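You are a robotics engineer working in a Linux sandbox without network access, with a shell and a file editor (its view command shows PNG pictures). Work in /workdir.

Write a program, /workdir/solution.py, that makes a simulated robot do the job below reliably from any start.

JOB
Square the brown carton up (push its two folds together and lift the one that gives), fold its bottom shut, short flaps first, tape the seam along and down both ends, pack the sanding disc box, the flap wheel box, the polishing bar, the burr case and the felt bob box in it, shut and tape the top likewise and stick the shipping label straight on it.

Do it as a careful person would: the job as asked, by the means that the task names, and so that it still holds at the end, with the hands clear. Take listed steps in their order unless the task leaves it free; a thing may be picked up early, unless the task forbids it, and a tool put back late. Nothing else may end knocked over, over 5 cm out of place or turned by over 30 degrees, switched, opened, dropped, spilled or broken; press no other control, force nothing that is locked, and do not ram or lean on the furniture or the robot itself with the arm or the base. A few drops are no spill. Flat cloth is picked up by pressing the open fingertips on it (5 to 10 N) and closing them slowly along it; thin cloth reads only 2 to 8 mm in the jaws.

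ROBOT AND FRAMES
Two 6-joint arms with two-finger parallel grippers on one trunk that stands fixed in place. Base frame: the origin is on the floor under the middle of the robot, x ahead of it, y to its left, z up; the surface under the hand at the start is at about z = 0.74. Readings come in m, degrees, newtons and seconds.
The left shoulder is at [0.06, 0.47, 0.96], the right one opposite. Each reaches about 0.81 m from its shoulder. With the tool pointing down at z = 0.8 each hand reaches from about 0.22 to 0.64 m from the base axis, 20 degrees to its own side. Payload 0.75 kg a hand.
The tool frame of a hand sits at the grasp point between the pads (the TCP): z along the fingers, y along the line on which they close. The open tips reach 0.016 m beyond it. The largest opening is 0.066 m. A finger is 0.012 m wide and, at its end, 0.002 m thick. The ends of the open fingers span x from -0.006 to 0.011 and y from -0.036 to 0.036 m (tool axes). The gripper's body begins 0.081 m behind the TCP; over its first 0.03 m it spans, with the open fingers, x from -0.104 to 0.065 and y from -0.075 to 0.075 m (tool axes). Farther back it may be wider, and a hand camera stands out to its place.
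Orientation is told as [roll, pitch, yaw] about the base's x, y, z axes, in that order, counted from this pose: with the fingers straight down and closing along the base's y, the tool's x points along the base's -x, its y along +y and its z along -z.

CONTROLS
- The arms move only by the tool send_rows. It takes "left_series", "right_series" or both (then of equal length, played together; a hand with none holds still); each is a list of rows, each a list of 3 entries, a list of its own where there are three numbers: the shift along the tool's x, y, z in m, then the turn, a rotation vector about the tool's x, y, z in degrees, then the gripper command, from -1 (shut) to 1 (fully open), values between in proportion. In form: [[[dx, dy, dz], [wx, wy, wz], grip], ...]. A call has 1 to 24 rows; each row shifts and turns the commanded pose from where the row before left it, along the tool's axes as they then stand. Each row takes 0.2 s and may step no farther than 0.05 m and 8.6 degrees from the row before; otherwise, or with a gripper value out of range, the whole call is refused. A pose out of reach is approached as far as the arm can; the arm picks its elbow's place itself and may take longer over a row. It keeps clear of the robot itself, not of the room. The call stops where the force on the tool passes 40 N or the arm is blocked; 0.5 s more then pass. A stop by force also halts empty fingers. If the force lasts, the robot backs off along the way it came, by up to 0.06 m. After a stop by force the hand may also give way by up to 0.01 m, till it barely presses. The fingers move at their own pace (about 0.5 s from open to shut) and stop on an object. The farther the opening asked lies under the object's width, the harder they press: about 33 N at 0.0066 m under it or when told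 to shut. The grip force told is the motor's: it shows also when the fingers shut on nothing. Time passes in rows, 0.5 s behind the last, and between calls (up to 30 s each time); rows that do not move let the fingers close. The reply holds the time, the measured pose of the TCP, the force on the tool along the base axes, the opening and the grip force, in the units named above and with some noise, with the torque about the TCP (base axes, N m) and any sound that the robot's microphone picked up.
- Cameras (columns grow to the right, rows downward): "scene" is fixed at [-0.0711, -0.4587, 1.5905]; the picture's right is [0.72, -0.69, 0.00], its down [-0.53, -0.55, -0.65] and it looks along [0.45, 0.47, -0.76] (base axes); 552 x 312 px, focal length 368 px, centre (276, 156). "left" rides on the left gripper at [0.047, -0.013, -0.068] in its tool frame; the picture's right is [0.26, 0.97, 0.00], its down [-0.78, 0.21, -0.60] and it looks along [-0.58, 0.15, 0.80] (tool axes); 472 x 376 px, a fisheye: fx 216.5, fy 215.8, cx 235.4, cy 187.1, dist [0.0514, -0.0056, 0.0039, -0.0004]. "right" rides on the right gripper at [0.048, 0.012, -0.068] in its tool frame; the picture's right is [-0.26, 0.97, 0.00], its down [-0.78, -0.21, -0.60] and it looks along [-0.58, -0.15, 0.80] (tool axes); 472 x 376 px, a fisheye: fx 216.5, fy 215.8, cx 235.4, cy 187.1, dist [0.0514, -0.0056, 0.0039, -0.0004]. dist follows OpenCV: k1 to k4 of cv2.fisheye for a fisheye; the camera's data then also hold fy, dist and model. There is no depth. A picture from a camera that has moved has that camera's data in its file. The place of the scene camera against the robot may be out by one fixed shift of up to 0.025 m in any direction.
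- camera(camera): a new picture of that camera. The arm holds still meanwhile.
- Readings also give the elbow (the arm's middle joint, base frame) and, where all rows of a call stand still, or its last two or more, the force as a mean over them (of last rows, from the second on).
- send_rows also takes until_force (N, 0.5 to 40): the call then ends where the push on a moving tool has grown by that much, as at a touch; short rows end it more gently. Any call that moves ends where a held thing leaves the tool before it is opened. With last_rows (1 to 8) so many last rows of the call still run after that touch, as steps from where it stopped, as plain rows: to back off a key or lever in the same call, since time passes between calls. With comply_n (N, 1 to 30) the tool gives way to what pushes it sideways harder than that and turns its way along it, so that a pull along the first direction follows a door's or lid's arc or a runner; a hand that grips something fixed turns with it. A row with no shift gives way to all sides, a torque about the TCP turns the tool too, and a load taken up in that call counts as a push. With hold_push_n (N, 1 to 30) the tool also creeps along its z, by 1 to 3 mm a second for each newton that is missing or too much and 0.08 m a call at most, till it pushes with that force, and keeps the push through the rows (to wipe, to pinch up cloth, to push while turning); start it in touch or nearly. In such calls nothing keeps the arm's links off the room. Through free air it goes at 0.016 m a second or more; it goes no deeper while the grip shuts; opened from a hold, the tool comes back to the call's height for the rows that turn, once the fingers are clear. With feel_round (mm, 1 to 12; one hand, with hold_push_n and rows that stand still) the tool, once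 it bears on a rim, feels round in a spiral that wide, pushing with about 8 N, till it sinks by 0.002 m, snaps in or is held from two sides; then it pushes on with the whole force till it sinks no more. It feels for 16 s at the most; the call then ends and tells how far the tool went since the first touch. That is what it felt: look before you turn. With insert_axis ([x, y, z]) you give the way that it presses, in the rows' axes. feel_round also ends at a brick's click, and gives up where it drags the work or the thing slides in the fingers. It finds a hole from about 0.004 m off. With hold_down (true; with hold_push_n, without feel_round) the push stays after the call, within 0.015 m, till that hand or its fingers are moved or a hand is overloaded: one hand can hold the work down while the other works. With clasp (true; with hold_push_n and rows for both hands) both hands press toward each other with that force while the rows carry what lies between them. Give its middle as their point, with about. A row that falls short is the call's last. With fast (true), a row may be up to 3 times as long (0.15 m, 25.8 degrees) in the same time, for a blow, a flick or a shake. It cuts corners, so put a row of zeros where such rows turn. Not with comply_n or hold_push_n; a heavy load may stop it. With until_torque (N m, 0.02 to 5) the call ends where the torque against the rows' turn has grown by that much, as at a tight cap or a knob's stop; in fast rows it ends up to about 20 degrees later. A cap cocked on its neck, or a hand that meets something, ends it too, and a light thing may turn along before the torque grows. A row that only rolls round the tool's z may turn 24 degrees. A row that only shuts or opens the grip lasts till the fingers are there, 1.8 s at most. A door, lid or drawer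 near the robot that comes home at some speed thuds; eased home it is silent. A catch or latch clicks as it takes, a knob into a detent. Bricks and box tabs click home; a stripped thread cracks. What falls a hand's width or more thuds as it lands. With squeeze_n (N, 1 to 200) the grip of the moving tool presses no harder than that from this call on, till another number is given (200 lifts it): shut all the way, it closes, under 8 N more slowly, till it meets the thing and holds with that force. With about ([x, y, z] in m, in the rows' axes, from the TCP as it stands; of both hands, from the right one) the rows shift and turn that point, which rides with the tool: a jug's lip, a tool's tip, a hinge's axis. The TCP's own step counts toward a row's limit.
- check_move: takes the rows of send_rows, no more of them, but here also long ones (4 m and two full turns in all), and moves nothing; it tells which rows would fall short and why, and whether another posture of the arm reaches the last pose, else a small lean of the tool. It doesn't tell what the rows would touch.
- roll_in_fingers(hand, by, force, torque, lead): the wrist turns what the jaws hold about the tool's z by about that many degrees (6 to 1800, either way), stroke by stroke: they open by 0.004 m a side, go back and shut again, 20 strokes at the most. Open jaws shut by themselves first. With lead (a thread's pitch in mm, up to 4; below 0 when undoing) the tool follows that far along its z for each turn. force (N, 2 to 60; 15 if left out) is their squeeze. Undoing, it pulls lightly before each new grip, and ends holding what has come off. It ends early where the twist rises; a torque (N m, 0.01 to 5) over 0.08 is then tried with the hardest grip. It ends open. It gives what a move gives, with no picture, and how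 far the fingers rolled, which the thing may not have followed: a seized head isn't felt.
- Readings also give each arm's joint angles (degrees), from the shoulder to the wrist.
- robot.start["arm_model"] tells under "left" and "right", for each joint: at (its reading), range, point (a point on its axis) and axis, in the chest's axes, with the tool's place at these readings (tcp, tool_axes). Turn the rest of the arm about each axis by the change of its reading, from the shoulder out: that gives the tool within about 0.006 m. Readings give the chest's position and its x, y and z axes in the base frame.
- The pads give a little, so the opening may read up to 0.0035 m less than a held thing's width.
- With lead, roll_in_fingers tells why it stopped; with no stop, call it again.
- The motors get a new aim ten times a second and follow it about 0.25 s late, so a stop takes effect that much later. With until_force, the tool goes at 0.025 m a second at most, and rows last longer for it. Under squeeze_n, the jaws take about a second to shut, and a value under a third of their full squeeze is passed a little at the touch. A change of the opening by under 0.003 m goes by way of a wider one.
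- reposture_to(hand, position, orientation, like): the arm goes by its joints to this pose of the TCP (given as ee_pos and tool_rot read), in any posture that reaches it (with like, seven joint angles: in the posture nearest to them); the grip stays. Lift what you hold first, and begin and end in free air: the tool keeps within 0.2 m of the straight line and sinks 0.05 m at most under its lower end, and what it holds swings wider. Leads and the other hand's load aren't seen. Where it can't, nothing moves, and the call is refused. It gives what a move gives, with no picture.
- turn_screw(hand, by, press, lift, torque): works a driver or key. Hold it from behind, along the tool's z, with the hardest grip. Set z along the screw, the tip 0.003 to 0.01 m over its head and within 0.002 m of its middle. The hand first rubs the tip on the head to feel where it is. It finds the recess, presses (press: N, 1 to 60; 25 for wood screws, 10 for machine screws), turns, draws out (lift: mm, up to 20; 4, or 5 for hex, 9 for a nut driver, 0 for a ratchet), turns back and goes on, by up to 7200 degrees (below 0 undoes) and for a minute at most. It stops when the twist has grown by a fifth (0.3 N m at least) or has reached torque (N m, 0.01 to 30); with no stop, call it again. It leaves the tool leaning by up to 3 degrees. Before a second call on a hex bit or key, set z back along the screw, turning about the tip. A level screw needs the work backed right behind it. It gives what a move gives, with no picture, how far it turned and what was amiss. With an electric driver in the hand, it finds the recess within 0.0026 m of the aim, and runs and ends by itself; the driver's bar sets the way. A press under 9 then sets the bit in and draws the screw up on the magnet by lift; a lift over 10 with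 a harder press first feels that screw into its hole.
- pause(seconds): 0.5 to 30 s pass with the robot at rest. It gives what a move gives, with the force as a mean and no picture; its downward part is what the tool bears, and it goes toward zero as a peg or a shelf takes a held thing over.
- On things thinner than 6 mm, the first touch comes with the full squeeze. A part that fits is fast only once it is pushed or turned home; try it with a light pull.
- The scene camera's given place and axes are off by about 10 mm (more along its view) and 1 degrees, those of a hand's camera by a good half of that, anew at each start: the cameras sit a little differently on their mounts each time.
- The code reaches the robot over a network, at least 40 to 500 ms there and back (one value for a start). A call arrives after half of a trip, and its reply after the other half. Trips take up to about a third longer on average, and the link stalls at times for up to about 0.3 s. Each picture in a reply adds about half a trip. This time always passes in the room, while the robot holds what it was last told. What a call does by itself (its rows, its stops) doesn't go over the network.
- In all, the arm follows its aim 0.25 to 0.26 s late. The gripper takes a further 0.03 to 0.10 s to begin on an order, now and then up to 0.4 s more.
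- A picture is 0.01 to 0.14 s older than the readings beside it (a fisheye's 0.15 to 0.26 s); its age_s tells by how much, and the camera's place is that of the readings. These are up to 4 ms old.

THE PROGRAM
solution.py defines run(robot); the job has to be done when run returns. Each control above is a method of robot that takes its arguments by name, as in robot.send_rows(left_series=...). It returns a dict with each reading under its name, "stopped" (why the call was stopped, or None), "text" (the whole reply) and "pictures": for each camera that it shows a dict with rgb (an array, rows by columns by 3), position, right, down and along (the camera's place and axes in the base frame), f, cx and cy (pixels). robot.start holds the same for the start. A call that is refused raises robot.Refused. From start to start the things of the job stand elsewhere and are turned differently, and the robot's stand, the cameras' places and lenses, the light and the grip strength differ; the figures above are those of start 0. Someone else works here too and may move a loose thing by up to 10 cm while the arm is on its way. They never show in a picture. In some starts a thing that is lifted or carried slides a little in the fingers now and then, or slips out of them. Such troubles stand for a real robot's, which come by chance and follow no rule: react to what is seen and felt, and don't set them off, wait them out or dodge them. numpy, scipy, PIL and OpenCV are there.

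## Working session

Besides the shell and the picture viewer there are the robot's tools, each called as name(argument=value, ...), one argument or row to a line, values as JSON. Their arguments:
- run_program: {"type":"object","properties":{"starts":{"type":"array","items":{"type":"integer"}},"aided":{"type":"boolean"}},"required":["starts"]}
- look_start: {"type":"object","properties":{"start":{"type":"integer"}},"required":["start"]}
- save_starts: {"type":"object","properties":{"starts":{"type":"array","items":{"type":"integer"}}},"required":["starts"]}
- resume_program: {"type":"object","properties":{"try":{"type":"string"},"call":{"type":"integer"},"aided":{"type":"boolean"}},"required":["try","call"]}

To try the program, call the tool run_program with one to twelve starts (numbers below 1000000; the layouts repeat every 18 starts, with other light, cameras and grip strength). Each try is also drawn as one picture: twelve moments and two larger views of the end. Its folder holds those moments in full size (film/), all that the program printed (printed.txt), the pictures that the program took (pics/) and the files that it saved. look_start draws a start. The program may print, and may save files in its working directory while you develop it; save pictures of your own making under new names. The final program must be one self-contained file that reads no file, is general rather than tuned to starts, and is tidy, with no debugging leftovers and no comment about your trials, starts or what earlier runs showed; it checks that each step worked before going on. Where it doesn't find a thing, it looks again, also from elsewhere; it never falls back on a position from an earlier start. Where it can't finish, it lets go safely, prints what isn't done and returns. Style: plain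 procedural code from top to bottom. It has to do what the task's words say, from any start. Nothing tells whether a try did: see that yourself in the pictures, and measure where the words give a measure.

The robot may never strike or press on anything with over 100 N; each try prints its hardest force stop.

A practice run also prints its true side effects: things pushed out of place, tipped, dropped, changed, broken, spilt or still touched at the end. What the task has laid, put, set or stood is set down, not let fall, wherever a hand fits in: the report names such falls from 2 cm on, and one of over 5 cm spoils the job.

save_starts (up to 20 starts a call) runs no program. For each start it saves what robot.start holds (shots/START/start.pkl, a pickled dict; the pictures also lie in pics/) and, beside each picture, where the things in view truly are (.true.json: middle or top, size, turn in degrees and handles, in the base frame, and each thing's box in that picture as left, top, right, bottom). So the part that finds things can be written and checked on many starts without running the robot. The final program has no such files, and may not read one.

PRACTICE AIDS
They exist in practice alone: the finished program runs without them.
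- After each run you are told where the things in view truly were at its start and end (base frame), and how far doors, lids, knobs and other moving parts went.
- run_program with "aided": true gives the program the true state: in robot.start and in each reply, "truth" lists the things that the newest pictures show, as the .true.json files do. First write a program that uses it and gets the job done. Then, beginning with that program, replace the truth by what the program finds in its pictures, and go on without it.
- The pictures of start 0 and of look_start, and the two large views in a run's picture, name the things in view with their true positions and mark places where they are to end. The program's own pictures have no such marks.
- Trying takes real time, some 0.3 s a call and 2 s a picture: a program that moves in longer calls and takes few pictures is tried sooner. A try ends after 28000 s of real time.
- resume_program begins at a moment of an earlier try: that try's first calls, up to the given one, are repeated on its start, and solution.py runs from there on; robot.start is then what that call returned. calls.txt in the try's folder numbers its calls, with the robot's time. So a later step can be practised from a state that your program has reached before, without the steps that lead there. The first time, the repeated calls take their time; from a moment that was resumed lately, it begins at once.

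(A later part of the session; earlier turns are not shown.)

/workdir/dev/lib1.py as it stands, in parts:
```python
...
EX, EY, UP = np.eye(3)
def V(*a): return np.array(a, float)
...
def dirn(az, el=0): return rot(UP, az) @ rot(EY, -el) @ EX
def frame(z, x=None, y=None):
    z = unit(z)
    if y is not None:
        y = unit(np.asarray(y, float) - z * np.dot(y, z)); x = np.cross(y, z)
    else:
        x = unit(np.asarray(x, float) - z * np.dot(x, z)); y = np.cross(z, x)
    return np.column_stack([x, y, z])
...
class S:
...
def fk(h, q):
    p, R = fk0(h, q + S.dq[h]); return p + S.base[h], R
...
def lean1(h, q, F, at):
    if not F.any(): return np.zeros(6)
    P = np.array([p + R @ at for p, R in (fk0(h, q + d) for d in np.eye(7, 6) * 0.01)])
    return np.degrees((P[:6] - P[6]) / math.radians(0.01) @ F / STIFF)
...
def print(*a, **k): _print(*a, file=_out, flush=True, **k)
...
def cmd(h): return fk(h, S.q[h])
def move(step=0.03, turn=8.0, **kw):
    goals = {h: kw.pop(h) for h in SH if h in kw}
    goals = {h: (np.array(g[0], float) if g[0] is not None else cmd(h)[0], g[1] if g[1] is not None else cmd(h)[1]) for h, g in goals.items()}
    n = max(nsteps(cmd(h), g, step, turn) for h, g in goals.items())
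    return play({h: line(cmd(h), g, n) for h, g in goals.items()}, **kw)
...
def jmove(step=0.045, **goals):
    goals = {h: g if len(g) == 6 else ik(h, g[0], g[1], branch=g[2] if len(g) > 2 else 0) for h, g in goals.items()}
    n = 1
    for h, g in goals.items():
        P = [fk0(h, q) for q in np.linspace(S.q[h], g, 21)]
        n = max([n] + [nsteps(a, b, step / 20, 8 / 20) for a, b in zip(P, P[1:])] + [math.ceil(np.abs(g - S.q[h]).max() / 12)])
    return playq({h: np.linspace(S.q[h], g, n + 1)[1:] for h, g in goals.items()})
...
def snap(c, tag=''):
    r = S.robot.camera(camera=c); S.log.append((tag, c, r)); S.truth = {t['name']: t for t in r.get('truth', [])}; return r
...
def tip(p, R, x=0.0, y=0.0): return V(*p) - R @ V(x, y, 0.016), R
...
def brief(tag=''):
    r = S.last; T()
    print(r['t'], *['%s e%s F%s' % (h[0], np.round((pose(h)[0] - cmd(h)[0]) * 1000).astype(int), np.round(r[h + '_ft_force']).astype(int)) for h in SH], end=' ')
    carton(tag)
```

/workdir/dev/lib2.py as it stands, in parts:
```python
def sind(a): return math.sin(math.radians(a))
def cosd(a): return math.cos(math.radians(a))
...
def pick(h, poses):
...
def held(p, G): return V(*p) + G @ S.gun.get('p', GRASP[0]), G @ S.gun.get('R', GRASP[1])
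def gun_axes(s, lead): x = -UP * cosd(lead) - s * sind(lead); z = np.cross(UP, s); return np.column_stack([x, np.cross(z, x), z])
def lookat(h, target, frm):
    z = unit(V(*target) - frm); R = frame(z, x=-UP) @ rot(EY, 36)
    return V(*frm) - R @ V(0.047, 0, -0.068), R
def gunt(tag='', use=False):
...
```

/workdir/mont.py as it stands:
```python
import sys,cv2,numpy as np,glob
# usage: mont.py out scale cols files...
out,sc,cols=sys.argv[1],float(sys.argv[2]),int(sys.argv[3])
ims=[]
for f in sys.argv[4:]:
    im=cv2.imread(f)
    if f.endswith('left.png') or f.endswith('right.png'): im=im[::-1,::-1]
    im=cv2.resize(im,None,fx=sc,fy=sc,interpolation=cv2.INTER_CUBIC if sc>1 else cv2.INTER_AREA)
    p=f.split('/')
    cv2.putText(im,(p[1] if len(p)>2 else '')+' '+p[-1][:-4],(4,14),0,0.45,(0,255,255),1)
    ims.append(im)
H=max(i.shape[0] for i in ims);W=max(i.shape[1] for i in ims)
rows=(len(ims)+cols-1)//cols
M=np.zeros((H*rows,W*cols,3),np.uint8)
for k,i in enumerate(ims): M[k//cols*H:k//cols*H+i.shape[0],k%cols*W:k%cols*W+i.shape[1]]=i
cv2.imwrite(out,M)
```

```bash
cd /workdir && for f in e6 e8 e13 e14 e15 e16; do echo "#### $f"; cat dev/$f.py; done; cat b.py dry.py o.sh c.sh dev/a9.py
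```

```text
#### e6
def main():
    c = {t['name']: t for t in S.robot.start['truth']}['brown carton']
    u = dirn(c['yaw']); v = np.cross(UP, u); o = V(*c['centre'][:2], 0.742) - 0.11 * u
    def L(a, z, t): R = frame(u * math.sin(math.radians(t)) - UP * math.cos(math.radians(t)), x=v); return tip(o + a * u + z * UP, R)
    def Rr(a, z, t, finger=1):
        R = frame(-u * math.sin(math.radians(t)) - UP * math.cos(math.radians(t)), x=-v); return tip(o + a * u + z * UP, R, 0, -0.033 * finger)
    S.grip['left'] = -1
    jmove(left=L(-0.012, 0.09, 28), right=Rr(0.382, 0.09, 15))
    move(left=L(-0.012, 0.012, 28), right=Rr(0.382, 0.012, 15))
    move(left=L(-0.012, 0.0, 28), right=Rr(0.382, 0.003, 15), step=0.003); brief()
    move(right=Rr(0.358, 0.003, 15), step=0.004); brief()
    move(left=L(-0.012, 0.0, 28), right=Rr(0.356, 0.003, 15), step=0.0005, push={'left': 14 * u, 'right': -14 * u}); brief()
    def arc(a, r=0.15): return 0.22 + r * math.cos(math.radians(a)), r * math.sin(math.radians(a))
    for a, f, t in [(4, 14, 15), (7, 14, 15), (12, 10, 15), (20, 6, 15), (35, 3, 15), (60, 2, 15)]:
        x, z = arc(a)
        move(left=L(-0.012, 0.0, 28), right=Rr(x - 0.012, z - 0.002, t), step=0.002 + a / 5000, push={'left': f * u, 'right': -f * u}); brief(a)
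    snap('scene'); snap('right')
    if T()['brown carton back wall']['now'] > 160: return
    move(left=L(-0.012, 0.006, 34), step=0.003); brief()
    s = 0.10
    for a, tl, dz in [(65, 38, 0.003), (85, 46, 0.006), (98, 50, 0.01)]:
        x, z = arc(a)
        move(left=L(s, 0.008, tl), right=Rr(x + s, z - dz, 15), step=0.012); brief(a)
    move(right=Rr(x + s, z - 0.016, 10), step=0.003); brief()
    snap('scene')
    move(left=L(s - 0.09, 0.04, 50)); brief()
    move(left=L(-0.12, 0.14, 40)); brief()
    x0 = x + s - 0.065 - arc(98)[0]
    for a in [110, 120, 110, 98, 110, 130, 120, 110, 98, 120, 140, 130, 120, 110, 98]:
        x, z = arc(a)
        move(right=Rr(x + x0, z - 0.003, 0, -1), step=0.012, push={'right': 0 * u}); brief(a)
        if a == 140: snap('scene')
    shift('right', [0, 0, 0.03], step=0.005); brief()
    S.last = S.robot.pause(seconds=3); brief()
    snap('scene')
#### e8
def main():
    look(); c, u, a, th = tbox(); print(c, u, a, th)
    shift('right', [0, -0.1, 0.02])
    u = unit(u * [1, 1, 0])
    turn90(c, u, [(-0.124, 0.124), (-0.0785, 0.0785)], V(0.37, 0.03, 0))
    look(); c, u, a, th = tbox(); u = unit(u * [1, 1, 0]); v = np.cross(UP, u)
    def hands(b, el, r=0.047, off=0.0035):
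        out = {}
        for h, s in SIDE.items():
            R = frame(-s * u * cosd(el) - UP * sind(el), x=-UP)
            out[h] = tip(c + UP * (0.044 + r * cosd(b) + off * sind(b)) + s * u * (0.11 - r * sind(b) + off * cosd(b)), R, -0.0035 if b < el else 0.0085)
        return out
    move(**hands(-35, 30))
    def go(*bs):
        path = [hands(b, min(55, 30 + max(b, 0) * 0.3)) for b in bs]
        play({h: [p[h] for p in path] for h in SH}); brief(bs[-1])
    go(*range(-30, 46, 5)); go(*range(50, 91, 5)); go(95, 100, 105); go(110, 115, 120); go(125, 130, 135)
    snap('scene'); snap('right')
    go(*range(130, 39, -10)); look(); brief()
    go(*range(50, 136, 5)); wait(10); go(*range(130, 39, -10))
    go(*range(50, 136, 5)); wait(20); go(*range(130, 39, -10))
    snap('scene'); snap('right'); snap('left')
#### e13
def boxnow(c0=None, yaw=None):
    look(); c, u, a, th = tbox()
    if 'MOCK' in globals() and yaw: c, u = c0, dirn(yaw)
    u = unit(u * [1, 1, 0]); print(c, azim(u), th); return c, u, np.cross(UP, u)
def fails(name, least): return 'MOCK' not in globals() and T()['brown carton ' + name]['now'] < least
def long_flaps(c, u, v):
    def flap(s, b, r, off=0.0025): return c + UP * (0.0485 + r * cosd(b) + off * sind(b)) + s * v * (0.075 - r * sind(b) + off * cosd(b))
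    def along(s, el, roll): return rot(u, -roll) @ frame(-s * u * cosd(el) - UP * sind(el), x=-UP)
    def near(b, up=0.0):
        low = c[2] + 0.040
        p = flap(-1, b, 0.053) + 0.066 * u; roll = math.degrees(math.asin(min(1, (p[2] - low) / 0.066)))
        if b < 36:
            roll = np.interp(b, [0, 35], [35, 54]); p = flap(-1, b, 0.075) + 0.066 * u
            p -= (p[2] - low - 0.066 * sind(roll)) / cosd(roll) * (v * sind(roll) + UP * cosd(roll))
        return tip(p + UP * up, along(1, 50, roll), 0.0085, 0.033)
    def held_down(roll, y): return tip(flap(-1, 90, 0.05) + 0.066 * u, along(1, 50, roll), 0.0085, y)
    def short(back, out=0.0): return tip(c - (0.072 + 0.7 * back) * u + (0.0785 + out) * v + UP * (0.037 + back), along(-1, 58, 0), 0.0085, 0.0165)
    def far(b): return tip(flap(1, b, 0.05) - 0.06 * u, along(-1, 50, 25 - b / 6), 0.0085)
    S.grip.update(left=0, right=1)
    approach(dict(left=short(0.055, 0.014), right=(near(-7)[0] - 0.08 * near(-7)[1][:, 2], near(-7)[1])), dict(left=short(0), right=near(0)), dict(right=near(90)))
    move(left=short(0.02, 0.012), right=near(-7), step=0.015); move(left=short(0), right=near(-1), step=0.005); move(left=short(-0.001), push={'left': -14 * UP}); brief(); snap('right')
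    for bs in [(4, 8, 12, 16, 20), (24, 28, 32), (36, 40, 45)]:
        play({'right': [near(b) for b in bs]}, push={'right': 7 * v - 3 * UP - 2 * u, 'left': -6 * v - 14 * UP + 2 * u}); brief(bs[-1])
    snap('scene')
    play({'right': [near(b) for b in range(50, 91, 5)]}, push={'right': -8 * UP, 'left': -10 * UP}); brief(90)
    if fails('front bottom flap', 65): raise RuntimeError('jam')
    move(left=short(0.09, 0.014), right=held_down(-12, 0.033), step=0.012, push={'left': 0 * v}); brief()
    S.grip.update(left=-1, right=-1)
    move(right=held_down(-12, 0), step=0.011, push={'right': -9 * UP}); brief()
    move(left=(cmd('left')[0] + v * 0.04, None)); move(left=far(-35))
    for bs in [range(-20, 31, 5), range(35, 61, 5), range(65, 91, 5)]:
        play({'left': [far(b) for b in bs]}, push={'left': -5 * (v * cosd(bs[-1]) + UP * sind(bs[-1]))}); brief(bs[-1])
    wait(8); snap('scene')
    move(**{h: (cmd(h)[0] + UP * 0.07 - s * v * 0.03, None) for h, s in SIDE.items()}, step=0.01, push={h: np.zeros(3) for h in SH}); brief()
def main():
    c, u, v = boxnow(); C = V(0.345, -0.008, c[2]), -28
    move(**{h: (cmd(h)[0] + s * u * 0.07 + UP * 0.01, None) for h, s in SIDE.items()})
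    long_flaps(c, u, v)
    c, u, v = boxnow()
    slide(c, azim(u), *C, 0.11)
    c, u, v = boxnow(*C)
    S.grip.update(left=1, right=1)
    R = frame(u * sind(40) - UP * cosd(40), x=-u)
    roller = V(0.514, -0.2655, 0.770); G = np.eye(3)
    approach(dict(left=tip(c - 0.07 * u + UP * 0.15, R, 0.0085), right=held(roller + UP * 0.1, G)), dict(right=held(roller, G)))
    move(left=tip(c - 0.07 * u + UP * 0.052, R, 0.0085), step=0.007, push={'left': -8 * UP}); brief('hold')
    if 'MOCK' not in globals() and T()['brown carton back bottom flap']['now'] < 80: return
    move(right=held(roller, G), step=0.015); grip(right=-1, n=3, squeeze_n=16); look(); gunt()
    move(right=held(roller + UP * 0.1 + EX * 0.025, G), step=0.01); gunt()
    move(right=held(roller + UP * 0.19 + EX * 0.06, G), step=0.01); gunt(); grip(right=-1, n=3, squeeze_n=200); gunt(use=True)
    def at(a, z, lead): return held(c + u * a + UP * z - 0.005 * v, gun_axes(-u, lead))
    move(right=(V(0.38, -0.2, 1.05), None))
    move(right=at(0.16, 0.02, 0)); gunt(use=True)
    move(right=at(0.135, 0.0, -6), step=0.01); gunt()
    move(right=at(0.1255, 0.0, -6), step=0.002, push={'right': -3 * u}); gunt(); brief()
    move(right=at(0.1255, 0.048, -3), step=0.005); gunt()
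    play({'right': [at(0.1135 + 0.012 * cosd(k), 0.050 + 0.012 * sind(k), -3 + k * 10 / 90) for k in range(15, 91, 15)]}, push={'right': -4 * UP}); gunt()
    move(right=at(0.04, 0.062, 7), step=0.006); gunt(); brief(); snap('left'); snap('scene')
    move(left=(cmd('left')[0] + UP * 0.02, None), step=0.004, push={'left': 0 * u}); brief('left up')
    move(left=(cmd('left')[0] + UP * 0.02 - u * 0.06, None))
    jmove(left=pick('left', [lookat('left', c - u * 0.11 + UP * 0.02, c - u * 0.2 + v * 0.2 + UP * 0.06)])); brief(); snap('left')
    move(right=at(-0.11, 0.062, 40), step=0.006); gunt(); brief(); snap('left'); snap('scene')
    play({'right': [at(-0.1135 - 0.012 * sind(k), 0.050 + 0.012 * cosd(k), 40 + k * 12 / 90) for k in range(15, 91, 15)]}, push={'right': 2 * u}); gunt(); brief()
    move(right=at(-0.1255, -0.01, 52), step=0.005); gunt(); brief(); snap('left')
    for k in (1, 2, 3, 4):
        move(right=at(-0.1255 - 0.003 * k, -0.01 - 0.002 * k, 52 - 8 * k), step=0.01); gunt(); brief(); snap('left')
#### e14
def boxnow(c0=None, yaw=None):
    look(); c, u, a, th = tbox()
    if 'MOCK' in globals() and yaw: c, u = c0, dirn(yaw)
    u = unit(u * [1, 1, 0]); print(c, azim(u), th); return c, u, np.cross(UP, u)
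def fails(name, least): return 'MOCK' not in globals() and T()['brown carton ' + name]['now'] < least
def long_flaps(c, u, v):
    def flap(s, b, r, off=0.0025): return c + UP * (0.0485 + r * cosd(b) + off * sind(b)) + s * v * (0.075 - r * sind(b) + off * cosd(b))
    def along(s, el, roll): return rot(u, -roll) @ frame(-s * u * cosd(el) - UP * sind(el), x=-UP)
    def near(b, up=0.0):
        low = c[2] + 0.040
        p = flap(-1, b, 0.053) + 0.066 * u; roll = math.degrees(math.asin(min(1, (p[2] - low) / 0.066)))
        if b < 36:
            roll = np.interp(b, [0, 35], [35, 54]); p = flap(-1, b, 0.075) + 0.066 * u
            p -= (p[2] - low - 0.066 * sind(roll)) / cosd(roll) * (v * sind(roll) + UP * cosd(roll))
        return tip(p + UP * up, along(1, 50, roll), 0.0085, 0.033)
    def held_down(roll, y): return tip(flap(-1, 90, 0.05) + 0.066 * u, along(1, 50, roll), 0.0085, y)
    def short(back, out=0.0): return tip(c - (0.072 + 0.7 * back) * u + (0.0785 + out) * v + UP * (0.037 + back), along(-1, 58, 0), 0.0085, 0.0165)
    def far(b): return tip(flap(1, b, 0.056) - 0.0 * u, along(-1, 40, 25 - b / 6), 0.0085)
    def hold(b): return tip(flap(-1, b, 0.045) + 0.01 * u, along(1, 50, -15), 0.0085)
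    wait(4); move(right=hold(-10), push={'right': 0 * v}, step=0.02)
    S.grip.update(left=-1, right=-1)
    move(left=(cmd('left')[0] + v * 0.04, None), right=hold(10))
    play({'right': [hold(b) for b in range(20, 91, 10)]}); move(right=hold(90), push={'right': -12 * UP}); brief()
    move(left=far(-30)); brief()
    for bs in [range(-20, 31, 5), range(35, 61, 5), range(65, 91, 5)]:
        play({'left': [far(b) for b in bs]}, push={'left': -6 * (v * cosd(bs[-1]) + UP * sind(bs[-1])), 'right': 4 * v * cosd(bs[-1]) - 12 * UP}); brief(bs[-1])
    wait(8); snap('scene')
    move(**{h: (cmd(h)[0] + UP * 0.07 - s * v * 0.03, None) for h, s in SIDE.items()}, step=0.01, push={h: np.zeros(3) for h in SH}); brief()
def main():
    c, u, v = boxnow(); C = V(0.345, -0.008, c[2]), -28
    long_flaps(c, u, v)
    c, u, v = boxnow()
    slide(c, azim(u), *C, 0.11)
    c, u, v = boxnow(*C)
    S.grip.update(left=1, right=1)
    R = frame(u * sind(40) - UP * cosd(40), x=-u)
    roller = V(0.514, -0.2655, 0.770); G = np.eye(3)
    approach(dict(left=tip(c - 0.07 * u + UP * 0.15, R, 0.0085), right=held(roller + UP * 0.1, G)), dict(right=held(roller, G)))
    move(left=tip(c - 0.07 * u + UP * 0.052, R, 0.0085), step=0.007, push={'left': -8 * UP}); brief('hold')
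    if 'MOCK' not in globals() and T()['brown carton back bottom flap']['now'] < 80: return
    move(right=held(roller, G), step=0.015); grip(right=-1, n=3, squeeze_n=16); look(); gunt()
    move(right=held(roller + UP * 0.1 + EX * 0.025, G), step=0.01); gunt()
    move(right=held(roller + UP * 0.19 + EX * 0.06, G), step=0.01); gunt(); grip(right=-1, n=3, squeeze_n=200); gunt(use=True)
    def at(a, z, lead): return held(c + u * a + UP * z - 0.005 * v, gun_axes(-u, lead))
    move(right=(V(0.38, -0.2, 1.05), None))
    move(right=at(0.16, 0.02, 0)); gunt(use=True)
    move(right=at(0.135, 0.0, -6), step=0.01); gunt()
    move(right=at(0.1255, 0.0, -6), step=0.002, push={'right': -3 * u}); gunt(); brief()
    move(right=at(0.1255, 0.048, -3), step=0.005); gunt()
    play({'right': [at(0.1135 + 0.012 * cosd(k), 0.050 + 0.012 * sind(k), -3 + k * 10 / 90) for k in range(15, 91, 15)]}, push={'right': -4 * UP}); gunt()
    move(right=at(0.04, 0.062, 7), step=0.006); gunt(); brief(); snap('left'); snap('scene')
    move(left=(cmd('left')[0] + UP * 0.02, None), step=0.004, push={'left': 0 * u}); brief('left up')
    move(left=(cmd('left')[0] + UP * 0.02 - u * 0.06, None))
    jmove(left=pick('left', [lookat('left', c - u * 0.11 + UP * 0.02, c - u * 0.2 + v * 0.2 + UP * 0.06)])); brief(); snap('left')
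    move(right=at(-0.11, 0.062, 40), step=0.006); gunt(); brief(); snap('left'); snap('scene')
    play({'right': [at(-0.1135 - 0.012 * sind(k), 0.050 + 0.012 * cosd(k), 40 + k * 12 / 90) for k in range(15, 91, 15)]}, push={'right': 2 * u}); gunt(); brief()
    move(right=at(-0.1255, -0.01, 52), step=0.005); gunt(); brief(); snap('left')
    for k in (1, 2, 3, 4):
        move(right=at(-0.1255 - 0.003 * k, -0.01 - 0.002 * k, 52 - 8 * k), step=0.01); gunt(); brief(); snap('left')
#### e15
def main():
    snap('right')
    jmove(left=ik('left', V(0.36, 0.33, 1.0), cmd('left')[1]))
    p = V(0.36, 0.05, 0.97); s = dirn(110)
    move(right=held(V(0.27, 0.03, 0.96), gun_axes(dirn(150), 20)))
    move(right=held(V(0.27, 0.03, 0.96), gun_axes(dirn(135), -25)))
    move(right=held(p, gun_axes(s, -40))); z = np.cross(UP, s)
    jmove(left=pick('left', [lookat('left', p, p + z * 0.135 + s * 0.02 + UP * 0.02)])); snap('left'); snap('scene')
    for lead in (-65, -90):
        move(right=held(p, gun_axes(s, lead))); snap('left')
#### e16
def main():
    c, u = V(0.3421, -0.0119, 0.864), dirn(-28); v = np.cross(UP, u)
    def at(a, z, lead): return held(c + u * a + UP * z - 0.002 * v, gun_axes(-u, lead))
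    move(left=(None, None), push={'left': -12 * UP})
    for k, f in enumerate((4, 5, 6, 7, 8, 10)):
        move(right=at(0.1255, 0.0 + 0.002 * k, -6), step=0.0005, push={'right': -f * u}); brief(f)
    snap('scene')
#!/usr/bin/env python3
# b.py parts... [@run:call]  -> solution.py
import sys,glob,pickle
src=''
for a in sys.argv[1:]:
    if a.startswith('@'):
        run,call=a[1:].split(':'); d=glob.glob('runs/%03d_*'%int(run))[0]
        t=[float(l.split()[1]) for l in open(d+'/calls.txt') if l.split()[0]==call][0]
        L=pickle.load(open(d+'/log.pkl','rb'))
        c=[r for k,_,r in L if 'state' in r and r['t']<=t+0.051]
        print('resume state at',c[-1]['t'],'for',t,d)
        src+='\nRESUME = %r\n'%(c[-1]['state'],)
    else: src+=open('dev/%s.py'%a).read()+'\n'
open('solution.py','w').write(src)
compile(src,'s','exec')
#!/usr/bin/env python3
# dry.py run[:call] : run solution.py on a perfect kinematic mock (truth frozen at that moment)
import sys,glob,pickle,os,numpy as np
run,_,call=sys.argv[1].partition(':'); d=glob.glob('runs/%03d_*'%int(run))[0]
L=pickle.load(open(d+'/log.pkl','rb'))
st=pickle.load(open('shots/%d/start.pkl'%(int(d.split('start')[1])%18),'rb'))
if call:
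    t=[float(l.split()[1]) for l in open(d+'/calls.txt') if l.split()[0]==call][0]
    st=dict(st,**[r for k,_,r in L if 'state' in r and r['t']<=t+0.051][-1])
else: st['truth']=[r for k,_,r in L if 'truth' in r][0]['truth']
src=open('solution.py').read(); os.chdir('/tmp')
G={'MOCK':1}; exec(compile(src,'/workdir/solution.py','exec'),G)
class R:
    start=st; t=0
    class Refused(Exception): pass
    def rep(s):
        r=dict(st,stopped=None,text='t:',t=round(s.t,1))
        for h in('left','right'):
            if hasattr(G['S'],'q'): r[h+'_joint angles']=np.insert(G['S'].q[h]*G['SIGN'][h],2,0)
        return r
    def send_rows(s,**k): s.t+=.9+.2*len(k.get('left_series') or k.get('right_series')); return s.rep()
    def pause(s,seconds): s.t+=seconds; return s.rep()
    def camera(s,**k): return s.rep()
G['brief']=lambda *a:None
G['run'](R()); print(open('/tmp/out.txt').read()[-3000:], 'time',G['S'].last['t'])
#!/bin/bash
date +%T; R=$(ls -d runs/* | tail -1); cat $R/out.txt; tail -1 $R/calls.txt; ./last.sh ${1:-1.0} ${2:-3} ${3:-1} ${4:-100}
#!/bin/bash
# c.sh scale x0,y0,x1,y1 camera first count : crops of last run's pictures
R=$(ls -d runs/* | tail -1); date +%T; cut -c1-160 $R/out.txt; ./crop.py $1 $(ls $R/pics/*_$3.png | tail -n +${4:-2} | head -${5:-8} | sed "s/$/:$2/")
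import pickle,glob,numpy as np,os,sys
os.chdir('/tmp'); exec(open('/workdir/dev/lib1.py').read()+open('/workdir/dev/lib2.py').read()); print=_print
for run in sys.argv[1:]:
  for k,us,r in pickle.load(open(glob.glob('/workdir/runs/%03d*/log.pkl'%int(run))[0],'rb')):
    if k!='rows' or 'R' not in r['state']['gun']: continue
    S.last=r; t=T()
    if 'red tape gun' not in t: continue
    c,u,a,th=tbox(); u=unit(u*[1,1,0]); B=np.column_stack([u,np.cross(UP,u),UP]); g=t['red tape gun']
    p,R=pose('right'); G=R@np.array(r['state']['gun']['R']).T
    d=unit(V(*g['centre'])-g['handles'][0]); d0=G@unit(V(0.093,0.017,0)); G=Rot.from_rotvec(np.cross(d0,d)).as_matrix()@G
    ro=B.T@(g['centre']+G@V(0.1405,-0.0505,0)-c); x=B.T@G[:,0]; z=B.T@G[:,2]
    print(r['t'],(ro*1000).round(1),'lead %.1f'%np.degrees(np.arctan2(x[0],-x[2])),'axis u,z',np.degrees(z[[0,2]]).round(1),'F',(B.T@r['right_ft_force']).round(0),'M',(B.T@r['right_ft_torque']).round(2)[1],r.get('heard',''))
```

View /workdir/start0/pics/000_scene.png

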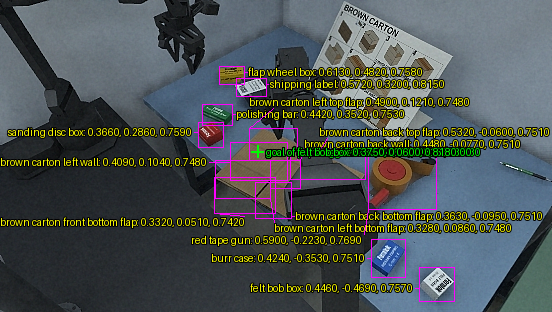

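```bash
cd /workdir && ls runs/035_start13 runs/036_start13; cat runs/036_start13/out.txt | cut -c1-200; python3 dev/a9.py 35 | head -40; cat last.sh crop.py
```

```text
runs/035_start13:
calls.txt
film
film.png
log.pkl
out.txt
pics
printed.txt
solution.py

runs/036_start13:
calls.txt
film
film.png
log.pkl
out.txt
pics
printed.txt
solution.py
300.7 l e[-1  2 -5] F[ 0  0 23] r e[-2  0  6] F[-2 -5 -5] 4 bbf=90 fbf=90 lbf=90 lw=90 rbf=90 [([0.305, -0.078, 0.864], -29.0, 90)]
302.5 l e[-1  2 -5] F[ 0  0 22] r e[-3  2  4] F[ 3 -3 -3] 5 bbf=90 fbf=90 lbf=90 lw=90 rbf=90 [([0.305, -0.078, 0.864], -29.0, 90)]
304.3 l e[-1  2 -5] F[-1  0 22] r e[-5  4  2] F[-1 -6 -6] 6 bbf=90 fbf=90 lbf=90 lw=90 rbf=90 [([0.305, -0.078, 0.864], -29.0, 90)]
   >> 306.1 ['heard: rip']
306.1 l e[-1  2 -5] F[-1 -1 22] r e[-8  7  3] F[-4 -6 -6] 7 bbf=90 fbf=90 lbf=90 lw=90 rbf=90 [([0.305, -0.078, 0.864], -29.0, 90)]
307.9 l e[-1  2 -5] F[ 0  0 22] r e[-8  8  1] F[ 0 -6 -7] 8 bbf=90 fbf=90 lbf=90 lw=90 rbf=90 [([0.305, -0.078, 0.864], -29.0, 90)]
309.5 l e[-2  2 -5] F[-2  0 22] r e[-10  10   2] F[ 3 -4 -5] 10 bbf=90 fbf=90 lbf=90 lw=90 rbf=90 [([0.305, -0.078, 0.864], -29.0, 90)]
305.3 [125.5   1.4  30.5] lead -5.0 axis u,z [ 1.  -1.5] F [-0. -4. -7.] M -0.51 
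310.1 [116.5   2.2  56.6] lead -4.2 axis u,z [ 0.5 -1.2] F [ 2.  2. -6.] M -0.13 
312.2 [117.2  -4.1  56.3] lead 7.1 axis u,z [0.7 0.5] F [ 4.  8. -1.] M 0.07 
314.9 [83.6 -3.9 62. ] lead 7.6 axis u,z [0.6 0.1] F [2. 8. 2.] M 0.14 
321.7 [44.3 -4.9 62. ] lead 7.6 axis u,z [0.8 0.2] F [2. 9. 0.] M 0.15 
324.2 [45.6 -5.3 63. ] lead 7.6 axis u,z [1.1 0.2] F [1. 6. 1.] M 0.13 rip
325.6 [43.9 -6.4 64.2] lead 7.3 axis u,z [1.  0.4] F [1. 6. 0.] M 0.15 
330.6 [45.2 -5.8 64.9] lead 7.8 axis u,z [1.2 0.2] F [ 0.  5. -0.] M 0.14 
332.2 [45.2 -5.8 64.9] lead 7.8 axis u,z [1.2 0.2] F [ 0.  5. -1.] M 0.16 
333.9 [44.  -4.6 65.2] lead 7.3 axis u,z [ 1.3 -0.3] F [ 1.  4. -2.] M 0.14 
340.0 [-34.7  -4.5  62.6] lead 26.2 axis u,z [ 1.1 -0.2] F [ 3. -5. -1.] M -0.18 rip, rip, rip
344.8 [-116.    -7.1   58.9] lead 40.0 axis u,z [ 0.9 -0. ] F [ 4. -7. -6.] M 0.37 rip, rip
347.8 [-113.1   -3.9   65. ] lead 57.5 axis u,z [ 0.4 -0.4] F [ 4. -4. -4.] M 0.4 
352.4 [-76.7  -5.6  61.8] lead 75.9 axis u,z [-0.5  1.7] F [-1.  2.  7.] M -1.39 rip, rip
354.1 [-81.1  -7.6  60.4] lead 71.0 axis u,z [-1.  1.] F [-5.  7.  6.] M -1.65 
355.4 [-80.1  -7.1  61.2] lead 67.3 axis u,z [-0.4  1.1] F [-6.  5.  8.] M -1.86 
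356.7 [-79.3  -6.8  61. ] lead 62.8 axis u,z [-0.3  1.1] F [-5.  5. 10.] M -1.99 
357.9 [-78.8  -5.2  60.4] lead 59.0 axis u,z [0.5 0.9] F [-5.  6. 12.] M -2.03 
359.1 [-96.2  -8.3  60. ] lead 48.4 axis u,z [-0.5  0.9] F [2. 0. 7.] M -1.68 
360.9 [-188.7  -30.3   93.8] lead 2.5 axis u,z [-0.4  4.6] F [ 0.  2. -6.] M 0.1 snap
363.5 [-188.4  -26.6   96. ] lead 2.2 axis u,z [-0.7  4.1] F [-1.  3. -6.] M 0.09 
#!/bin/bash
# last.sh scale cols [first] [count] : montage of last run's pictures
R=$(ls -d runs/* | tail -1); F=$(ls $R/pics/*.png | grep -v /000_ | tail -n +${3:-1} | head -${4:-100}); python3 mont.py view/a.png $1 $2 $F; echo $R
#!/usr/bin/env python3
# crop.py scale file:x0,y0,x1,y1 ...  -> view/a.png
import sys,cv2,numpy as np
sc=float(sys.argv[1]); ims=[]
for a in sys.argv[2:]:
    f,_,b=a.partition(':'); im=cv2.imread(f)
    if f.endswith('left.png') or f.endswith('right.png'): im=im[::-1,::-1]
    if b: x0,y0,x1,y1=map(int,b.split(',')); im=im[y0:y1,x0:x1]
    ims.append(cv2.resize(im,None,fx=sc,fy=sc,interpolation=cv2.INTER_CUBIC))
H=max(i.shape[0] for i in ims)
cv2.imwrite('view/a.png',np.hstack([np.pad(i,((0,H-i.shape[0]),(0,4),(0,0))) for i in ims]))
```

```bash
cd /workdir && python3 -c "
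import json
for t in json.load(open('shots/13/pics/000_scene.true.json')): print(t)
" 2>/dev/null || ls shots/13 shots/13/pics
```

```text
time_s
things
```

```bash
cd /workdir && sed -n '/^def main/,/^RESUME/p' runs/035_start13/solution.py | cut -c1-260; python3 -c "
import json
for t in json.load(open('shots/13/pics/000_scene.true.json'))['things']: print(t)
"
```

```text
def main():
    c, u = V(0.3421, -0.0119, 0.864), dirn(-28); v = np.cross(UP, u)
    def at(a, z, lead): return held(c + u * a + UP * z - 0.002 * v, gun_axes(-u, lead))
    for k in range(4): wait(0.5)
    move(right=at(0.1255, 0.02, -5), step=0.003); gunt(); wait(1)
    move(right=at(0.1255, 0.048, -3), step=0.003); gunt()
    play({'right': [at(0.1135 + 0.012 * cosd(k), 0.050 + 0.012 * sind(k), -3 + k * 10 / 90) for k in range(15, 91, 15)]}, push={'right': -4 * UP}); gunt()
    move(right=at(0.08, 0.062, 7), step=0.004); gunt()
    for k in range(3): wait(0.5)
    move(right=at(0.04, 0.062, 7), step=0.004); gunt(); brief(); snap('scene')
    move(left=(cmd('left')[0] + UP * 0.02, None), step=0.004, push={'left': 0 * u}); brief('left up')
    move(left=(cmd('left')[0] + UP * 0.02 - u * 0.06, None))
    S.grip['left'] = 1
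    def side(a, out, up): return tip(c + a * u + (0.055 + out) * v + UP * (0.05 + up), frame(-v * cosd(35) - UP * sind(35), x=-UP), 0.0085)
    jmove(left=pick('left', [side(-0.1, 0.06, 0.04)])); move(left=side(-0.03, 0.0, 0.02)); move(left=side(-0.03, 0, 0), step=0.005, push={'left': -8 * UP}); brief(); snap('left')
    move(right=at(-0.11, 0.062, 40), step=0.006); gunt(); brief(); snap('left'); snap('scene')
    play({'right': [at(-0.1135 - 0.012 * sind(k), 0.050 + 0.012 * cosd(k), 40 + k * 15 / 90) for k in range(15, 91, 15)]}, push={'right': 4 * u}); gunt(); brief()
    move(right=at(-0.1255, -0.025, 55), step=0.004); gunt(); brief(); snap('scene')
    for k in (1, 2, 3, 4):
        move(right=at(-0.1255 - 0.006 * k, -0.025 - 0.003 * k, 55 - 5 * k), step=0.01, push={'right': 0 * u}); gunt(); brief()
    move(right=at(-0.18, -0.02, 25)); move(right=at(-0.18, 0.09, 5), left=side(-0.03, 0.08, 0.05), push={'left': 0 * u}); snap('scene')
    jmove(left=pick('left', [lookat('left', c - u * 0.11 + UP * 0.02, c - u * 0.21 + v * 0.16 + UP * 0.04)])); brief(); snap('left')


RESUME = {'q': {'left': [-75.92774201855487, 16.006548558546722, 103.61522699190846, 47.45160245631539, 40.34087218156594, -73.8893195592157], 'right': [33.871896891269344, 23.661016887444255, 67.35189236544831, 24.736397864218386, 57.08791651549356, -32.58381
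{'name': 'brown carton', 'centre': [0.345, 0.15, 0.742], 'size': [0.22, 0.096, 0.004], 'yaw': -90.0, 'tilt': 0, 'foot_top_z': [0.74, 0.743]}
{'name': 'sanding disc box', 'centre': [0.244, 0.519, 0.759], 'size': [0.056, 0.056, 0.038], 'yaw': 133.0, 'tilt': 0, 'foot_top_z': [0.74, 0.778], 'box': [168, 109, 186, 126]}
{'name': 'brown carton inside', 'top': [0.303, 0.15, 0.818], 'size': [0.208, 0.138], 'yaw': -90.0}
{'name': 'flap wheel box', 'centre': [0.354, 0.532, 0.758], 'size': [0.09, 0.046, 0.036], 'yaw': -36.0, 'tilt': 0, 'foot_top_z': [0.74, 0.776], 'box': [185, 94, 210, 111]}
{'name': 'polishing bar', 'centre': [0.556, 0.234, 0.753], 'size': [0.1, 0.036, 0.026], 'yaw': 130.0, 'tilt': 0, 'foot_top_z': [0.74, 0.766], 'box': [275, 107, 302, 119]}
{'name': 'burr case', 'centre': [0.271, -0.387, 0.751], 'size': [0.08, 0.045, 0.022], 'yaw': 114.0, 'tilt': 0, 'foot_top_z': [0.74, 0.762], 'box': [379, 250, 400, 273]}
{'name': 'felt bob box', 'centre': [0.384, -0.366, 0.757], 'size': [0.054, 0.044, 0.034], 'yaw': -19.0, 'tilt': 0, 'foot_top_z': [0.74, 0.774], 'box': [386, 218, 412, 242]}
{'name': 'shipping label', 'centre': [0.473, 0.395, 0.815], 'size': [0.06, 0.09, 0.0], 'yaw': -90.0, 'tilt': 0, 'foot_top_z': [0.814, 0.816], 'box': [230, 83, 257, 101]}
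{'name': 'brown carton back wall', 'centre': [0.345, 0.0, 0.751], 'moves': 'turns', 'axis': [-1.0, 0.0, 0.0], 'pivot': [0.345, -0.11, 0.749], 'now': 178.0, 'shut_open': [90.0, 0.0], 'box': [265, 151, 333, 202]}
{'name': 'brown carton back top flap', 'centre': [0.431, 0.0, 0.751], 'handles': [[0.461, 0.0, 0.751]], 'moves': 'turns', 'axis': [0.0, 1.0, 0.0], 'pivot': [0.393, 0.0, 0.751], 'now': 0.0, 'shut_open': [90.0, 0.0], 'box': [284, 140, 338, 184]}
{'name': 'brown carton back bottom flap', 'centre': [0.259, 0.0, 0.751], 'handles': [[0.229, -0.036, 0.751]], 'moves': 'turns', 'axis': [0.0, -1.0, 0.0], 'pivot': [0.297, 0.0, 0.751], 'now': 0.0, 'shut_open': [90.0, 0.0], 'box': [249, 166, 313, 215]}
{'name': 'brown carton front top flap', 'centre': [0.431, 0.15, 0.742], 'handles': [[0.461, 0.15, 0.742]], 'moves': 'turns', 'axis': [0.0, -1.0, 0.0], 'pivot': [0.393, 0.15, 0.742], 'now': 0.0, 'shut_open': [90.0, 0.0]}
{'name': 'brown carton left wall', 'centre': [0.345, 0.185, 0.748], 'moves': 'turns', 'axis': [-1.0, 0.0, 0.0], 'pivot': [0.345, 0.11, 0.749], 'now': 2.0, 'shut_open': [90.0, 0.0], 'box': [236, 133, 283, 166]}
{'name': 'brown carton front bottom flap', 'centre': [0.259, 0.15, 0.742], 'handles': [[0.229, 0.186, 0.742]], 'moves': 'turns', 'axis': [0.0, 1.0, 0.0], 'pivot': [0.297, 0.15, 0.742], 'now': 0.0, 'shut_open': [90.0, 0.0]}
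{'name': 'brown carton left top flap', 'centre': [0.428, 0.185, 0.748], 'handles': [[0.457, 0.185, 0.748]], 'moves': 'turns', 'axis': [0.0, 1.0, -0.03], 'pivot': [0.389, 0.185, 0.748], 'now': 0.0, 'shut_open': [90.0, 0.0], 'box': [254, 123, 296, 151]}
{'name': 'red tape gun', 'centre': [0.363, -0.215, 0.769], 'size': [0.307, 0.125, 0.058], 'yaw': 0.0, 'tilt': 0, 'foot_top_z': [0.74, 0.798], 'handles': [[0.27, -0.232, 0.769]], 'box': [325, 178, 399, 240]}
```

```bash
cd /workdir && cat > dev/e17.py <<'EOF'
def main():
    c, u = V(0.3421, -0.0119, 0.864), dirn(-28); v = np.cross(UP, u)
    S.gun['p'] = S.gun['p'] + V(0.0025, 0, 0)
    def at(a, z, lead): return held(c + u * a + UP * z - 0.002 * v, gun_axes(-u, lead))
    def go(a, z, lead, fu, fz, step=0.005):
        move(right=at(a, z, lead), step=step, push={'right': fu * u + fz * UP})
        p, R = fk('right', S.q['right'] + lean1('right', S.q['right'], S.push['right'], S.at['right'])); d = p + R @ S.at['right'] - c
        print(S.last['t'], 'aim', np.round(V(d @ u, d @ v, d[2]) * 1000))
    move(left=(None, None), push={'left': -12 * UP})
    go(0.1255, 0.01, -6, -3, 0); go(0.1255, 0.012, -6, -8, 0, 0.0005); go(0.1255, 0.03, -6, -8, 0); go(0.1255, 0.045, -6, -8, 0); go(0.1255, 0.055, -4, -7, 0, 0.003)
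    go(0.115, 0.062, 0, -4, -3, 0.003); go(0.105, 0.062, 4, 0, -9, 0.003); go(0.07, 0.062, 7, 0, -9); go(0.04, 0.062, 7, 0, -9); brief()
    move(left=(cmd('left')[0] + UP * 0.02, None), step=0.004, push={'left': 0 * u}); brief('left up')
    move(left=(cmd('left')[0] + UP * 0.02 - u * 0.06, None))
    def side(a, out, up): return tip(c + a * u + (0.055 + out) * v + UP * (0.05 + up), frame(-v * cosd(35) - UP * sind(35), x=-UP), 0.0085)
    jmove(left=pick('left', [side(-0.1, 0.06, 0.04)])); move(left=side(-0.03, 0.0, 0.02)); move(left=side(-0.03, 0, 0), step=0.005, push={'left': -12 * UP}); brief()
    go(-0.04, 0.062, 15, 0, -9); go(-0.10, 0.062, 30, 0, -8); go(-0.115, 0.062, 40, 0, -7, 0.003); go(-0.128, 0.055, 48, 0, -3, 0.003); go(-0.128, 0.042, 54, 0, 0, 0.003); brief()
    go(-0.1255, 0.040, 55, 4, 0, 0.001); go(-0.1255, 0.038, 55, 8, 0, 0.0005); brief(); go(-0.1255, 0.02, 55, 8, 0); go(-0.1255, 0.0, 55, 8, 0); brief(); snap('scene')
    go(-0.1255, -0.002, 55, 0, 0, 0.0005)
    go(-0.18, -0.0, 35, 0, 0, 0.01); move(right=at(-0.18, 0.09, 5), left=side(-0.03, 0.08, 0.05), push={'left': 0 * u}); snap('scene'); gunt()
    jmove(left=pick('left', [lookat('left', c - u * 0.11 + UP * 0.02, c - u * 0.21 + v * 0.16 + UP * 0.09)])); brief(); snap('left')
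    jmove(left=pick('left', [lookat('left', c + u * 0.09 + UP * 0.02, c + u * 0.2 + v * 0.1 + UP * 0.16)])); brief(); snap('left')
EOF
./b.py lib1 lib2 e17 @32:133 && ./dry.py 32:133
```

```text
resume state at 297.6 for 297.6 runs/032_start13
2.4 aim [108.   1.   9.]
4.1 aim [80.  5. 15.]
5.8 aim [80.  5. 34.]
7.5 aim [80.  5. 49.]
9.4 aim [85.  5. 58.]
12.1 aim [92. -2. 51.]
14.6 aim [105. -13.  31.]
17.5 aim [ 68. -13.  31.]
19.6 aim [ 38. -14.  31.]
pick left [-83.   6. 109.  46.  48. -76.] [-30.  11. 111. -59.  70. 121.] [-30.  11. 111. -59.  70. 121.] [-30.  11. 111. -59.  70. 121.]
37.0 aim [-46. -14.  31.]
42.5 aim [-110.  -12.   32.]
46.8 aim [-125.  -10.   34.]
50.7 aim [-131.   -5.   41.]
53.8 aim [-126.   -2.   41.]
55.7 aim [-110.   -2.   44.]
57.4 aim [-96.  -3.  48.]
59.1 aim [-96.  -3.  30.]
61.0 aim [-96.  -3.   9.]
62.7 aim [-123.   -2.   -3.]
64.6 aim [-179.   -2.   -2.]
pick left [-27.  22.  93. -56.  76. 115.] [-52.  -7. 133. -36.  29.  66.] [-52.  -7. 133. -36.  29.  66.] [-52.  -7. 133. -36.  29.  66.]
Traceback (most recent call last):
  File "/workdir/solution.py", line 141, in run
    try: main()
         ~~~~^^
  File "/workdir/solution.py", line 307, in main
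    jmove(left=pick('left', [lookat('left', c + u * 0.09 + UP * 0.02, c + u * 0.2 + v * 0.1 + UP * 0.16)])); brief(); snap('left')
               ~~~~^^^^^^^^^^^^^^^^^^^^^^^^^^^^^^^^^^^^^^^^^^^^^^^^^^^^^^^^^^^^^^^^^^^^^^^^^^^^^^^^^^^^^^^
  File "/workdir/solution.py", line 179, in pick
    if best is None: raise RuntimeError(errs)
                     ^^^^^^^^^^^^^^^^^^^^^^^^
RuntimeError: ['out of reach left [ 0.5086 -0.032   0.9659]', 'out of reach left [ 0.5086 -0.032   0.9659]']

 time 68.8
```

```bash
cd /workdir && python3 - <<'EOF'
s=open('dev/e17.py').read()
a=s.index("    go(0.1255, 0.01, -6, -3"); b=s.index("    move(left=(cmd('left')[0] + UP * 0.02, None)")
s=s[:a]+"""    go(0.1255, 0.01, -6, -3, 0); go(0.1255, 0.012, -6, -8, 0, 0.0005); go(0.1255, 0.025, -6, -6, 0); go(0.1255, 0.035, -6, -4, 0); go(0.1255, 0.045, -6, -2, 0); go(0.122, 0.058, -4, -1, 0, 0.003)
    go(0.112, 0.062, 0, 0, 0, 0.003); go(0.105, 0.062, 2, 0, -2, 0.003); go(0.103, 0.062, 2, 0, -7, 0.0005); go(0.07, 0.062, 7, 0, -7); go(0.04, 0.062, 7, 0, -7); brief()
"""+s[b:]
s=s.replace("go(-0.04, 0.062, 15, 0, -9); go(-0.10, 0.062, 30, 0, -8); go(-0.115, 0.062, 40, 0, -7, 0.003); go(-0.128, 0.055, 48, 0, -3, 0.003); go(-0.128, 0.042, 54, 0, 0, 0.003)",
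"go(-0.04, 0.062, 20, 0, -7); go(-0.10, 0.062, 40, 0, -7); go(-0.112, 0.062, 48, 0, -4, 0.003); go(-0.125, 0.055, 52, 0, -1, 0.003); go(-0.127, 0.042, 55, 0, 0, 0.003)")
s=s.replace("c + u * 0.2 + v * 0.1 + UP * 0.16","c + u * 0.19 + v * 0.19 + UP * 0.09")
open('dev/e17.py','w').write(s)
EOF
./b.py lib1 lib2 e17 @32:133 && ./dry.py 32:133 | tail -8; python3 - <<'EOF'
import pickle,glob
for d in sorted(glob.glob('/workdir/runs/028*'))+['/workdir/runs/032_start13']:
    L=pickle.load(open(d+'/log.pkl','rb'))
    print(d,max(r.get('left_grasp_force',0) for k,_,r in L),max(r.get('right_grasp_force',0) for k,_,r in L))
EOF
```

```text
resume state at 297.6 for 297.6 runs/032_start13
    jmove(left=pick('left', [lookat('left', c + u * 0.09 + UP * 0.02, c + u * 0.19 + v * 0.19 + UP * 0.09)])); brief(); snap('left')
               ~~~~^^^^^^^^^^^^^^^^^^^^^^^^^^^^^^^^^^^^^^^^^^^^^^^^^^^^^^^^^^^^^^^^^^^^^^^^^^^^^^^^^^^^^^^^^
  File "/workdir/solution.py", line 179, in pick
    if best is None: raise RuntimeError(errs)
                     ^^^^^^^^^^^^^^^^^^^^^^^^
RuntimeError: ['out of reach left [0.5346 0.0228 0.9265]', 'out of reach left [0.5346 0.0228 0.9265]']

 time 71.8Traceback (most recent call last):
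  File "<stdin>", line 3, in <module>
FileNotFoundError: [Errno 2] No such file or directory: '/workdir/runs/028_start0/log.pkl'
```

```bash
cd /workdir && sed -i 's/c + u \* 0.19 + v \* 0.19 + UP \* 0.09/c + u * 0.14 + v * 0.12 + UP * 0.13/' dev/e17.py && ./b.py lib1 lib2 e17 @32:133 && ./dry.py 32:133 | tail -4; python3 - <<'EOF'
import pickle,glob
for d in sorted(glob.glob('/workdir/runs/0[023][2348]*/log.pkl')):
    L=pickle.load(open(d,'rb'))
    try: print(d,max(r.get('left_grasp_force',0) for k,_,r in L),max(r.get('right_grasp_force',0) for k,_,r in L))
    except Exception as e: pass
EOF
```

```text
resume state at 297.6 for 297.6 runs/032_start13
                     ^^^^^^^^^^^^^^^^^^^^^^^^
RuntimeError: ['out of reach left [ 0.4743 -0.0109  0.9391]', 'out of reach left [ 0.4743 -0.0109  0.9391]']

 time 71.8
/workdir/runs/003_start6/log.pkl 0 0
/workdir/runs/004_start13/log.pkl 0 0
/workdir/runs/008_start13/log.pkl 18.7 18.8
/workdir/runs/022_start13/log.pkl 0.2 23.3
/workdir/runs/023_start13/log.pkl 18.6 23.0
/workdir/runs/024_start13/log.pkl 4.9 0.2
/workdir/runs/032_start13/log.pkl 18.3 23.1
/workdir/runs/033_start13/log.pkl 0.2 23.6
/workdir/runs/034_start13/log.pkl 0.1 23.6
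```

```bash
cd /workdir && sed -i '$ d' dev/e17.py && cat >> dev/e17.py <<'EOF'
    jmove(left=pick('left', [(c + u * 0.13 + v * 0.07 + UP * 0.1, frame(V(0.4, -0.4, -0.6), x=V(1, 0.3, 0)))])); snap('left')
EOF
./b.py lib1 lib2 e17 @32:133 && ./dry.py 32:133 | tail -4
```

```text
resume state at 297.6 for 297.6 runs/032_start13
67.6 aim [-179.   -2.   -2.]
pick left [-27.  22.  93. -56.  76. 115.] [-52.  -7. 133. -36.  29.  66.] [-52.  -7. 133. -36.  29.  66.] [-52.  -7. 133. -36.  29.  66.]
pick left [-52.  -7. 133. -36.  29.  66.] [-50.  33.  71.   8.  32. 107.] [-50.  33.  71.   8.  32. 107.] [-50.  33.  71.   8.  32. 107.]
 time 74.9
```

resume_program(
  try="032_start13",
  call=133,
  aided=true,
)

```text
start 13: the program ran to its end; ended at 373 s after 37 calls; force stops 0; side effects: to gun is still touched; picture: runs/037_start13/film.png
truly, at the start (base frame, m): brown carton middle [0.345, 0.15, 0.742], turned -90.0 degrees; sanding disc box middle [0.244, 0.519, 0.759], turned 133.0 degrees; brown carton inside top [0.303, 0.15, 0.818], turned -90.0 degrees; flap wheel box middle [0.354, 0.532, 0.758], turned -36.0 degrees; polishing bar middle [0.556, 0.234, 0.753], turned 130.0 degrees; burr case middle [0.271, -0.387, 0.751], turned 114.0 degrees; felt bob box middle [0.384, -0.366, 0.757], turned -19.0 degrees; shipping label middle [0.473, 0.395, 0.815], turned -90.0 degrees; brown carton back wall middle [0.345, 0.0, 0.751], turned to 178.0 degrees (shut 90.0, open 0.0); brown carton back top flap middle [0.431, 0.0, 0.751], turned to 0.0 degrees (shut 90.0, open 0.0); brown carton back bottom flap middle [0.259, 0.0, 0.751], turned to 0.0 degrees (shut 90.0, open 0.0); brown carton front top flap middle [0.431, 0.15,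 0.742], turned to 0.0 degrees (shut 90.0, open 0.0); brown carton left wall middle [0.345, 0.185, 0.748], turned to 2.0 degrees (shut 90.0, open 0.0); brown carton front bottom flap middle [0.259, 0.15, 0.742], turned to 0.0 degrees (shut 90.0, open 0.0); brown carton left top flap middle [0.428, 0.185, 0.748], turned to 0.0 degrees (shut 90.0, open 0.0); red tape gun middle [0.363, -0.215, 0.769], turned 0.0 degrees
truly, at the end (base frame, m): brown carton middle [0.311, -0.083, 0.864], turned -30.0 degrees; sanding disc box middle [0.244, 0.519, 0.759], turned 133.0 degrees; brown carton inside top [0.35, -0.016, 0.906], turned -30.0 degrees; flap wheel box middle [0.354, 0.532, 0.758], turned -36.0 degrees; burr case middle [0.271, -0.387, 0.751], turned 114.0 degrees; felt bob box middle [0.384, -0.366, 0.757], turned -19.0 degrees; red tape gun middle [0.211, 0.046, 1.105], turned -77.0 degrees; brown carton right bottom flap middle [0.414, -0.053, 0.908], turned to 89.7 degrees (shut 90.0, open 0.0); brown carton right wall middle [0.447, -0.072, 0.864], turned to 89.9 degrees (shut 90.0, open 0.0); brown carton back bottom flap middle [0.369, 0.017, 0.912], turned to 89.9 degrees (shut 90.0, open 0.0); brown carton back wall middle [0.389, 0.05, 0.864], turned to 90.1 degrees (shut 90.0, open 0.0); brown carton front bottom flap middle [0.33, -0.05, 0.912], turned to 90.0 degrees (shut 90.0, open 0.0); brown carton right top flap middle [0.447, -0.073, 0.782], turned to 0.0 degrees (shut 90.0, open 0.0); brown carton left bottom flap middle [0.286, 0.021, 0.908], turned to 89.7 degrees (shut 90.0, open 0.0); brown carton back top flap middle [0.388, 0.05, 0.778], turned to 0.3 degrees (shut 90.0, open 0.0); brown carton left wall middle [0.253, 0.04, 0.864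], turned to 89.9 degrees (shut 90.0, open 0.0)
truly, parts that move: brown carton back wall turns from 90 (shut) to 0 (open) degrees: 178 at the start, 90.1 to 178 on the way, 90.1 at the end; brown carton back top flap turns from 90 (shut) to 0 (open) degrees: 0 at the start, 0 to 0.3 on the way, 0.3 at the end; brown carton back bottom flap turns from 90 (shut) to 0 (open) degrees: 0 at the start, 0 to 90.3 on the way, 89.9 at the end; brown carton front top flap turns from 90 (shut) to 0 (open) degrees: 0 at the start, 0 to 0 on the way, 0 at the end; brown carton left wall turns from 90 (shut) to 0 (open) degrees: 2 at the start, 2 to 89.9 on the way, 89.9 at the end; brown carton front bottom flap turns from 90 (shut) to 0 (open) degrees: 0 at the start, 0 to 90.3 on the way, 90 at the end; brown carton left top flap turns from 90 (shut) to 0 (open) degrees: 0 at the start, 0 to 0 on the way, -0 at the end; brown carton left bottom flap turns from 90 (shut) to 0 (open) degrees: 90 at the start, 89.7 to 90 on the way, 89.7 at the end
```

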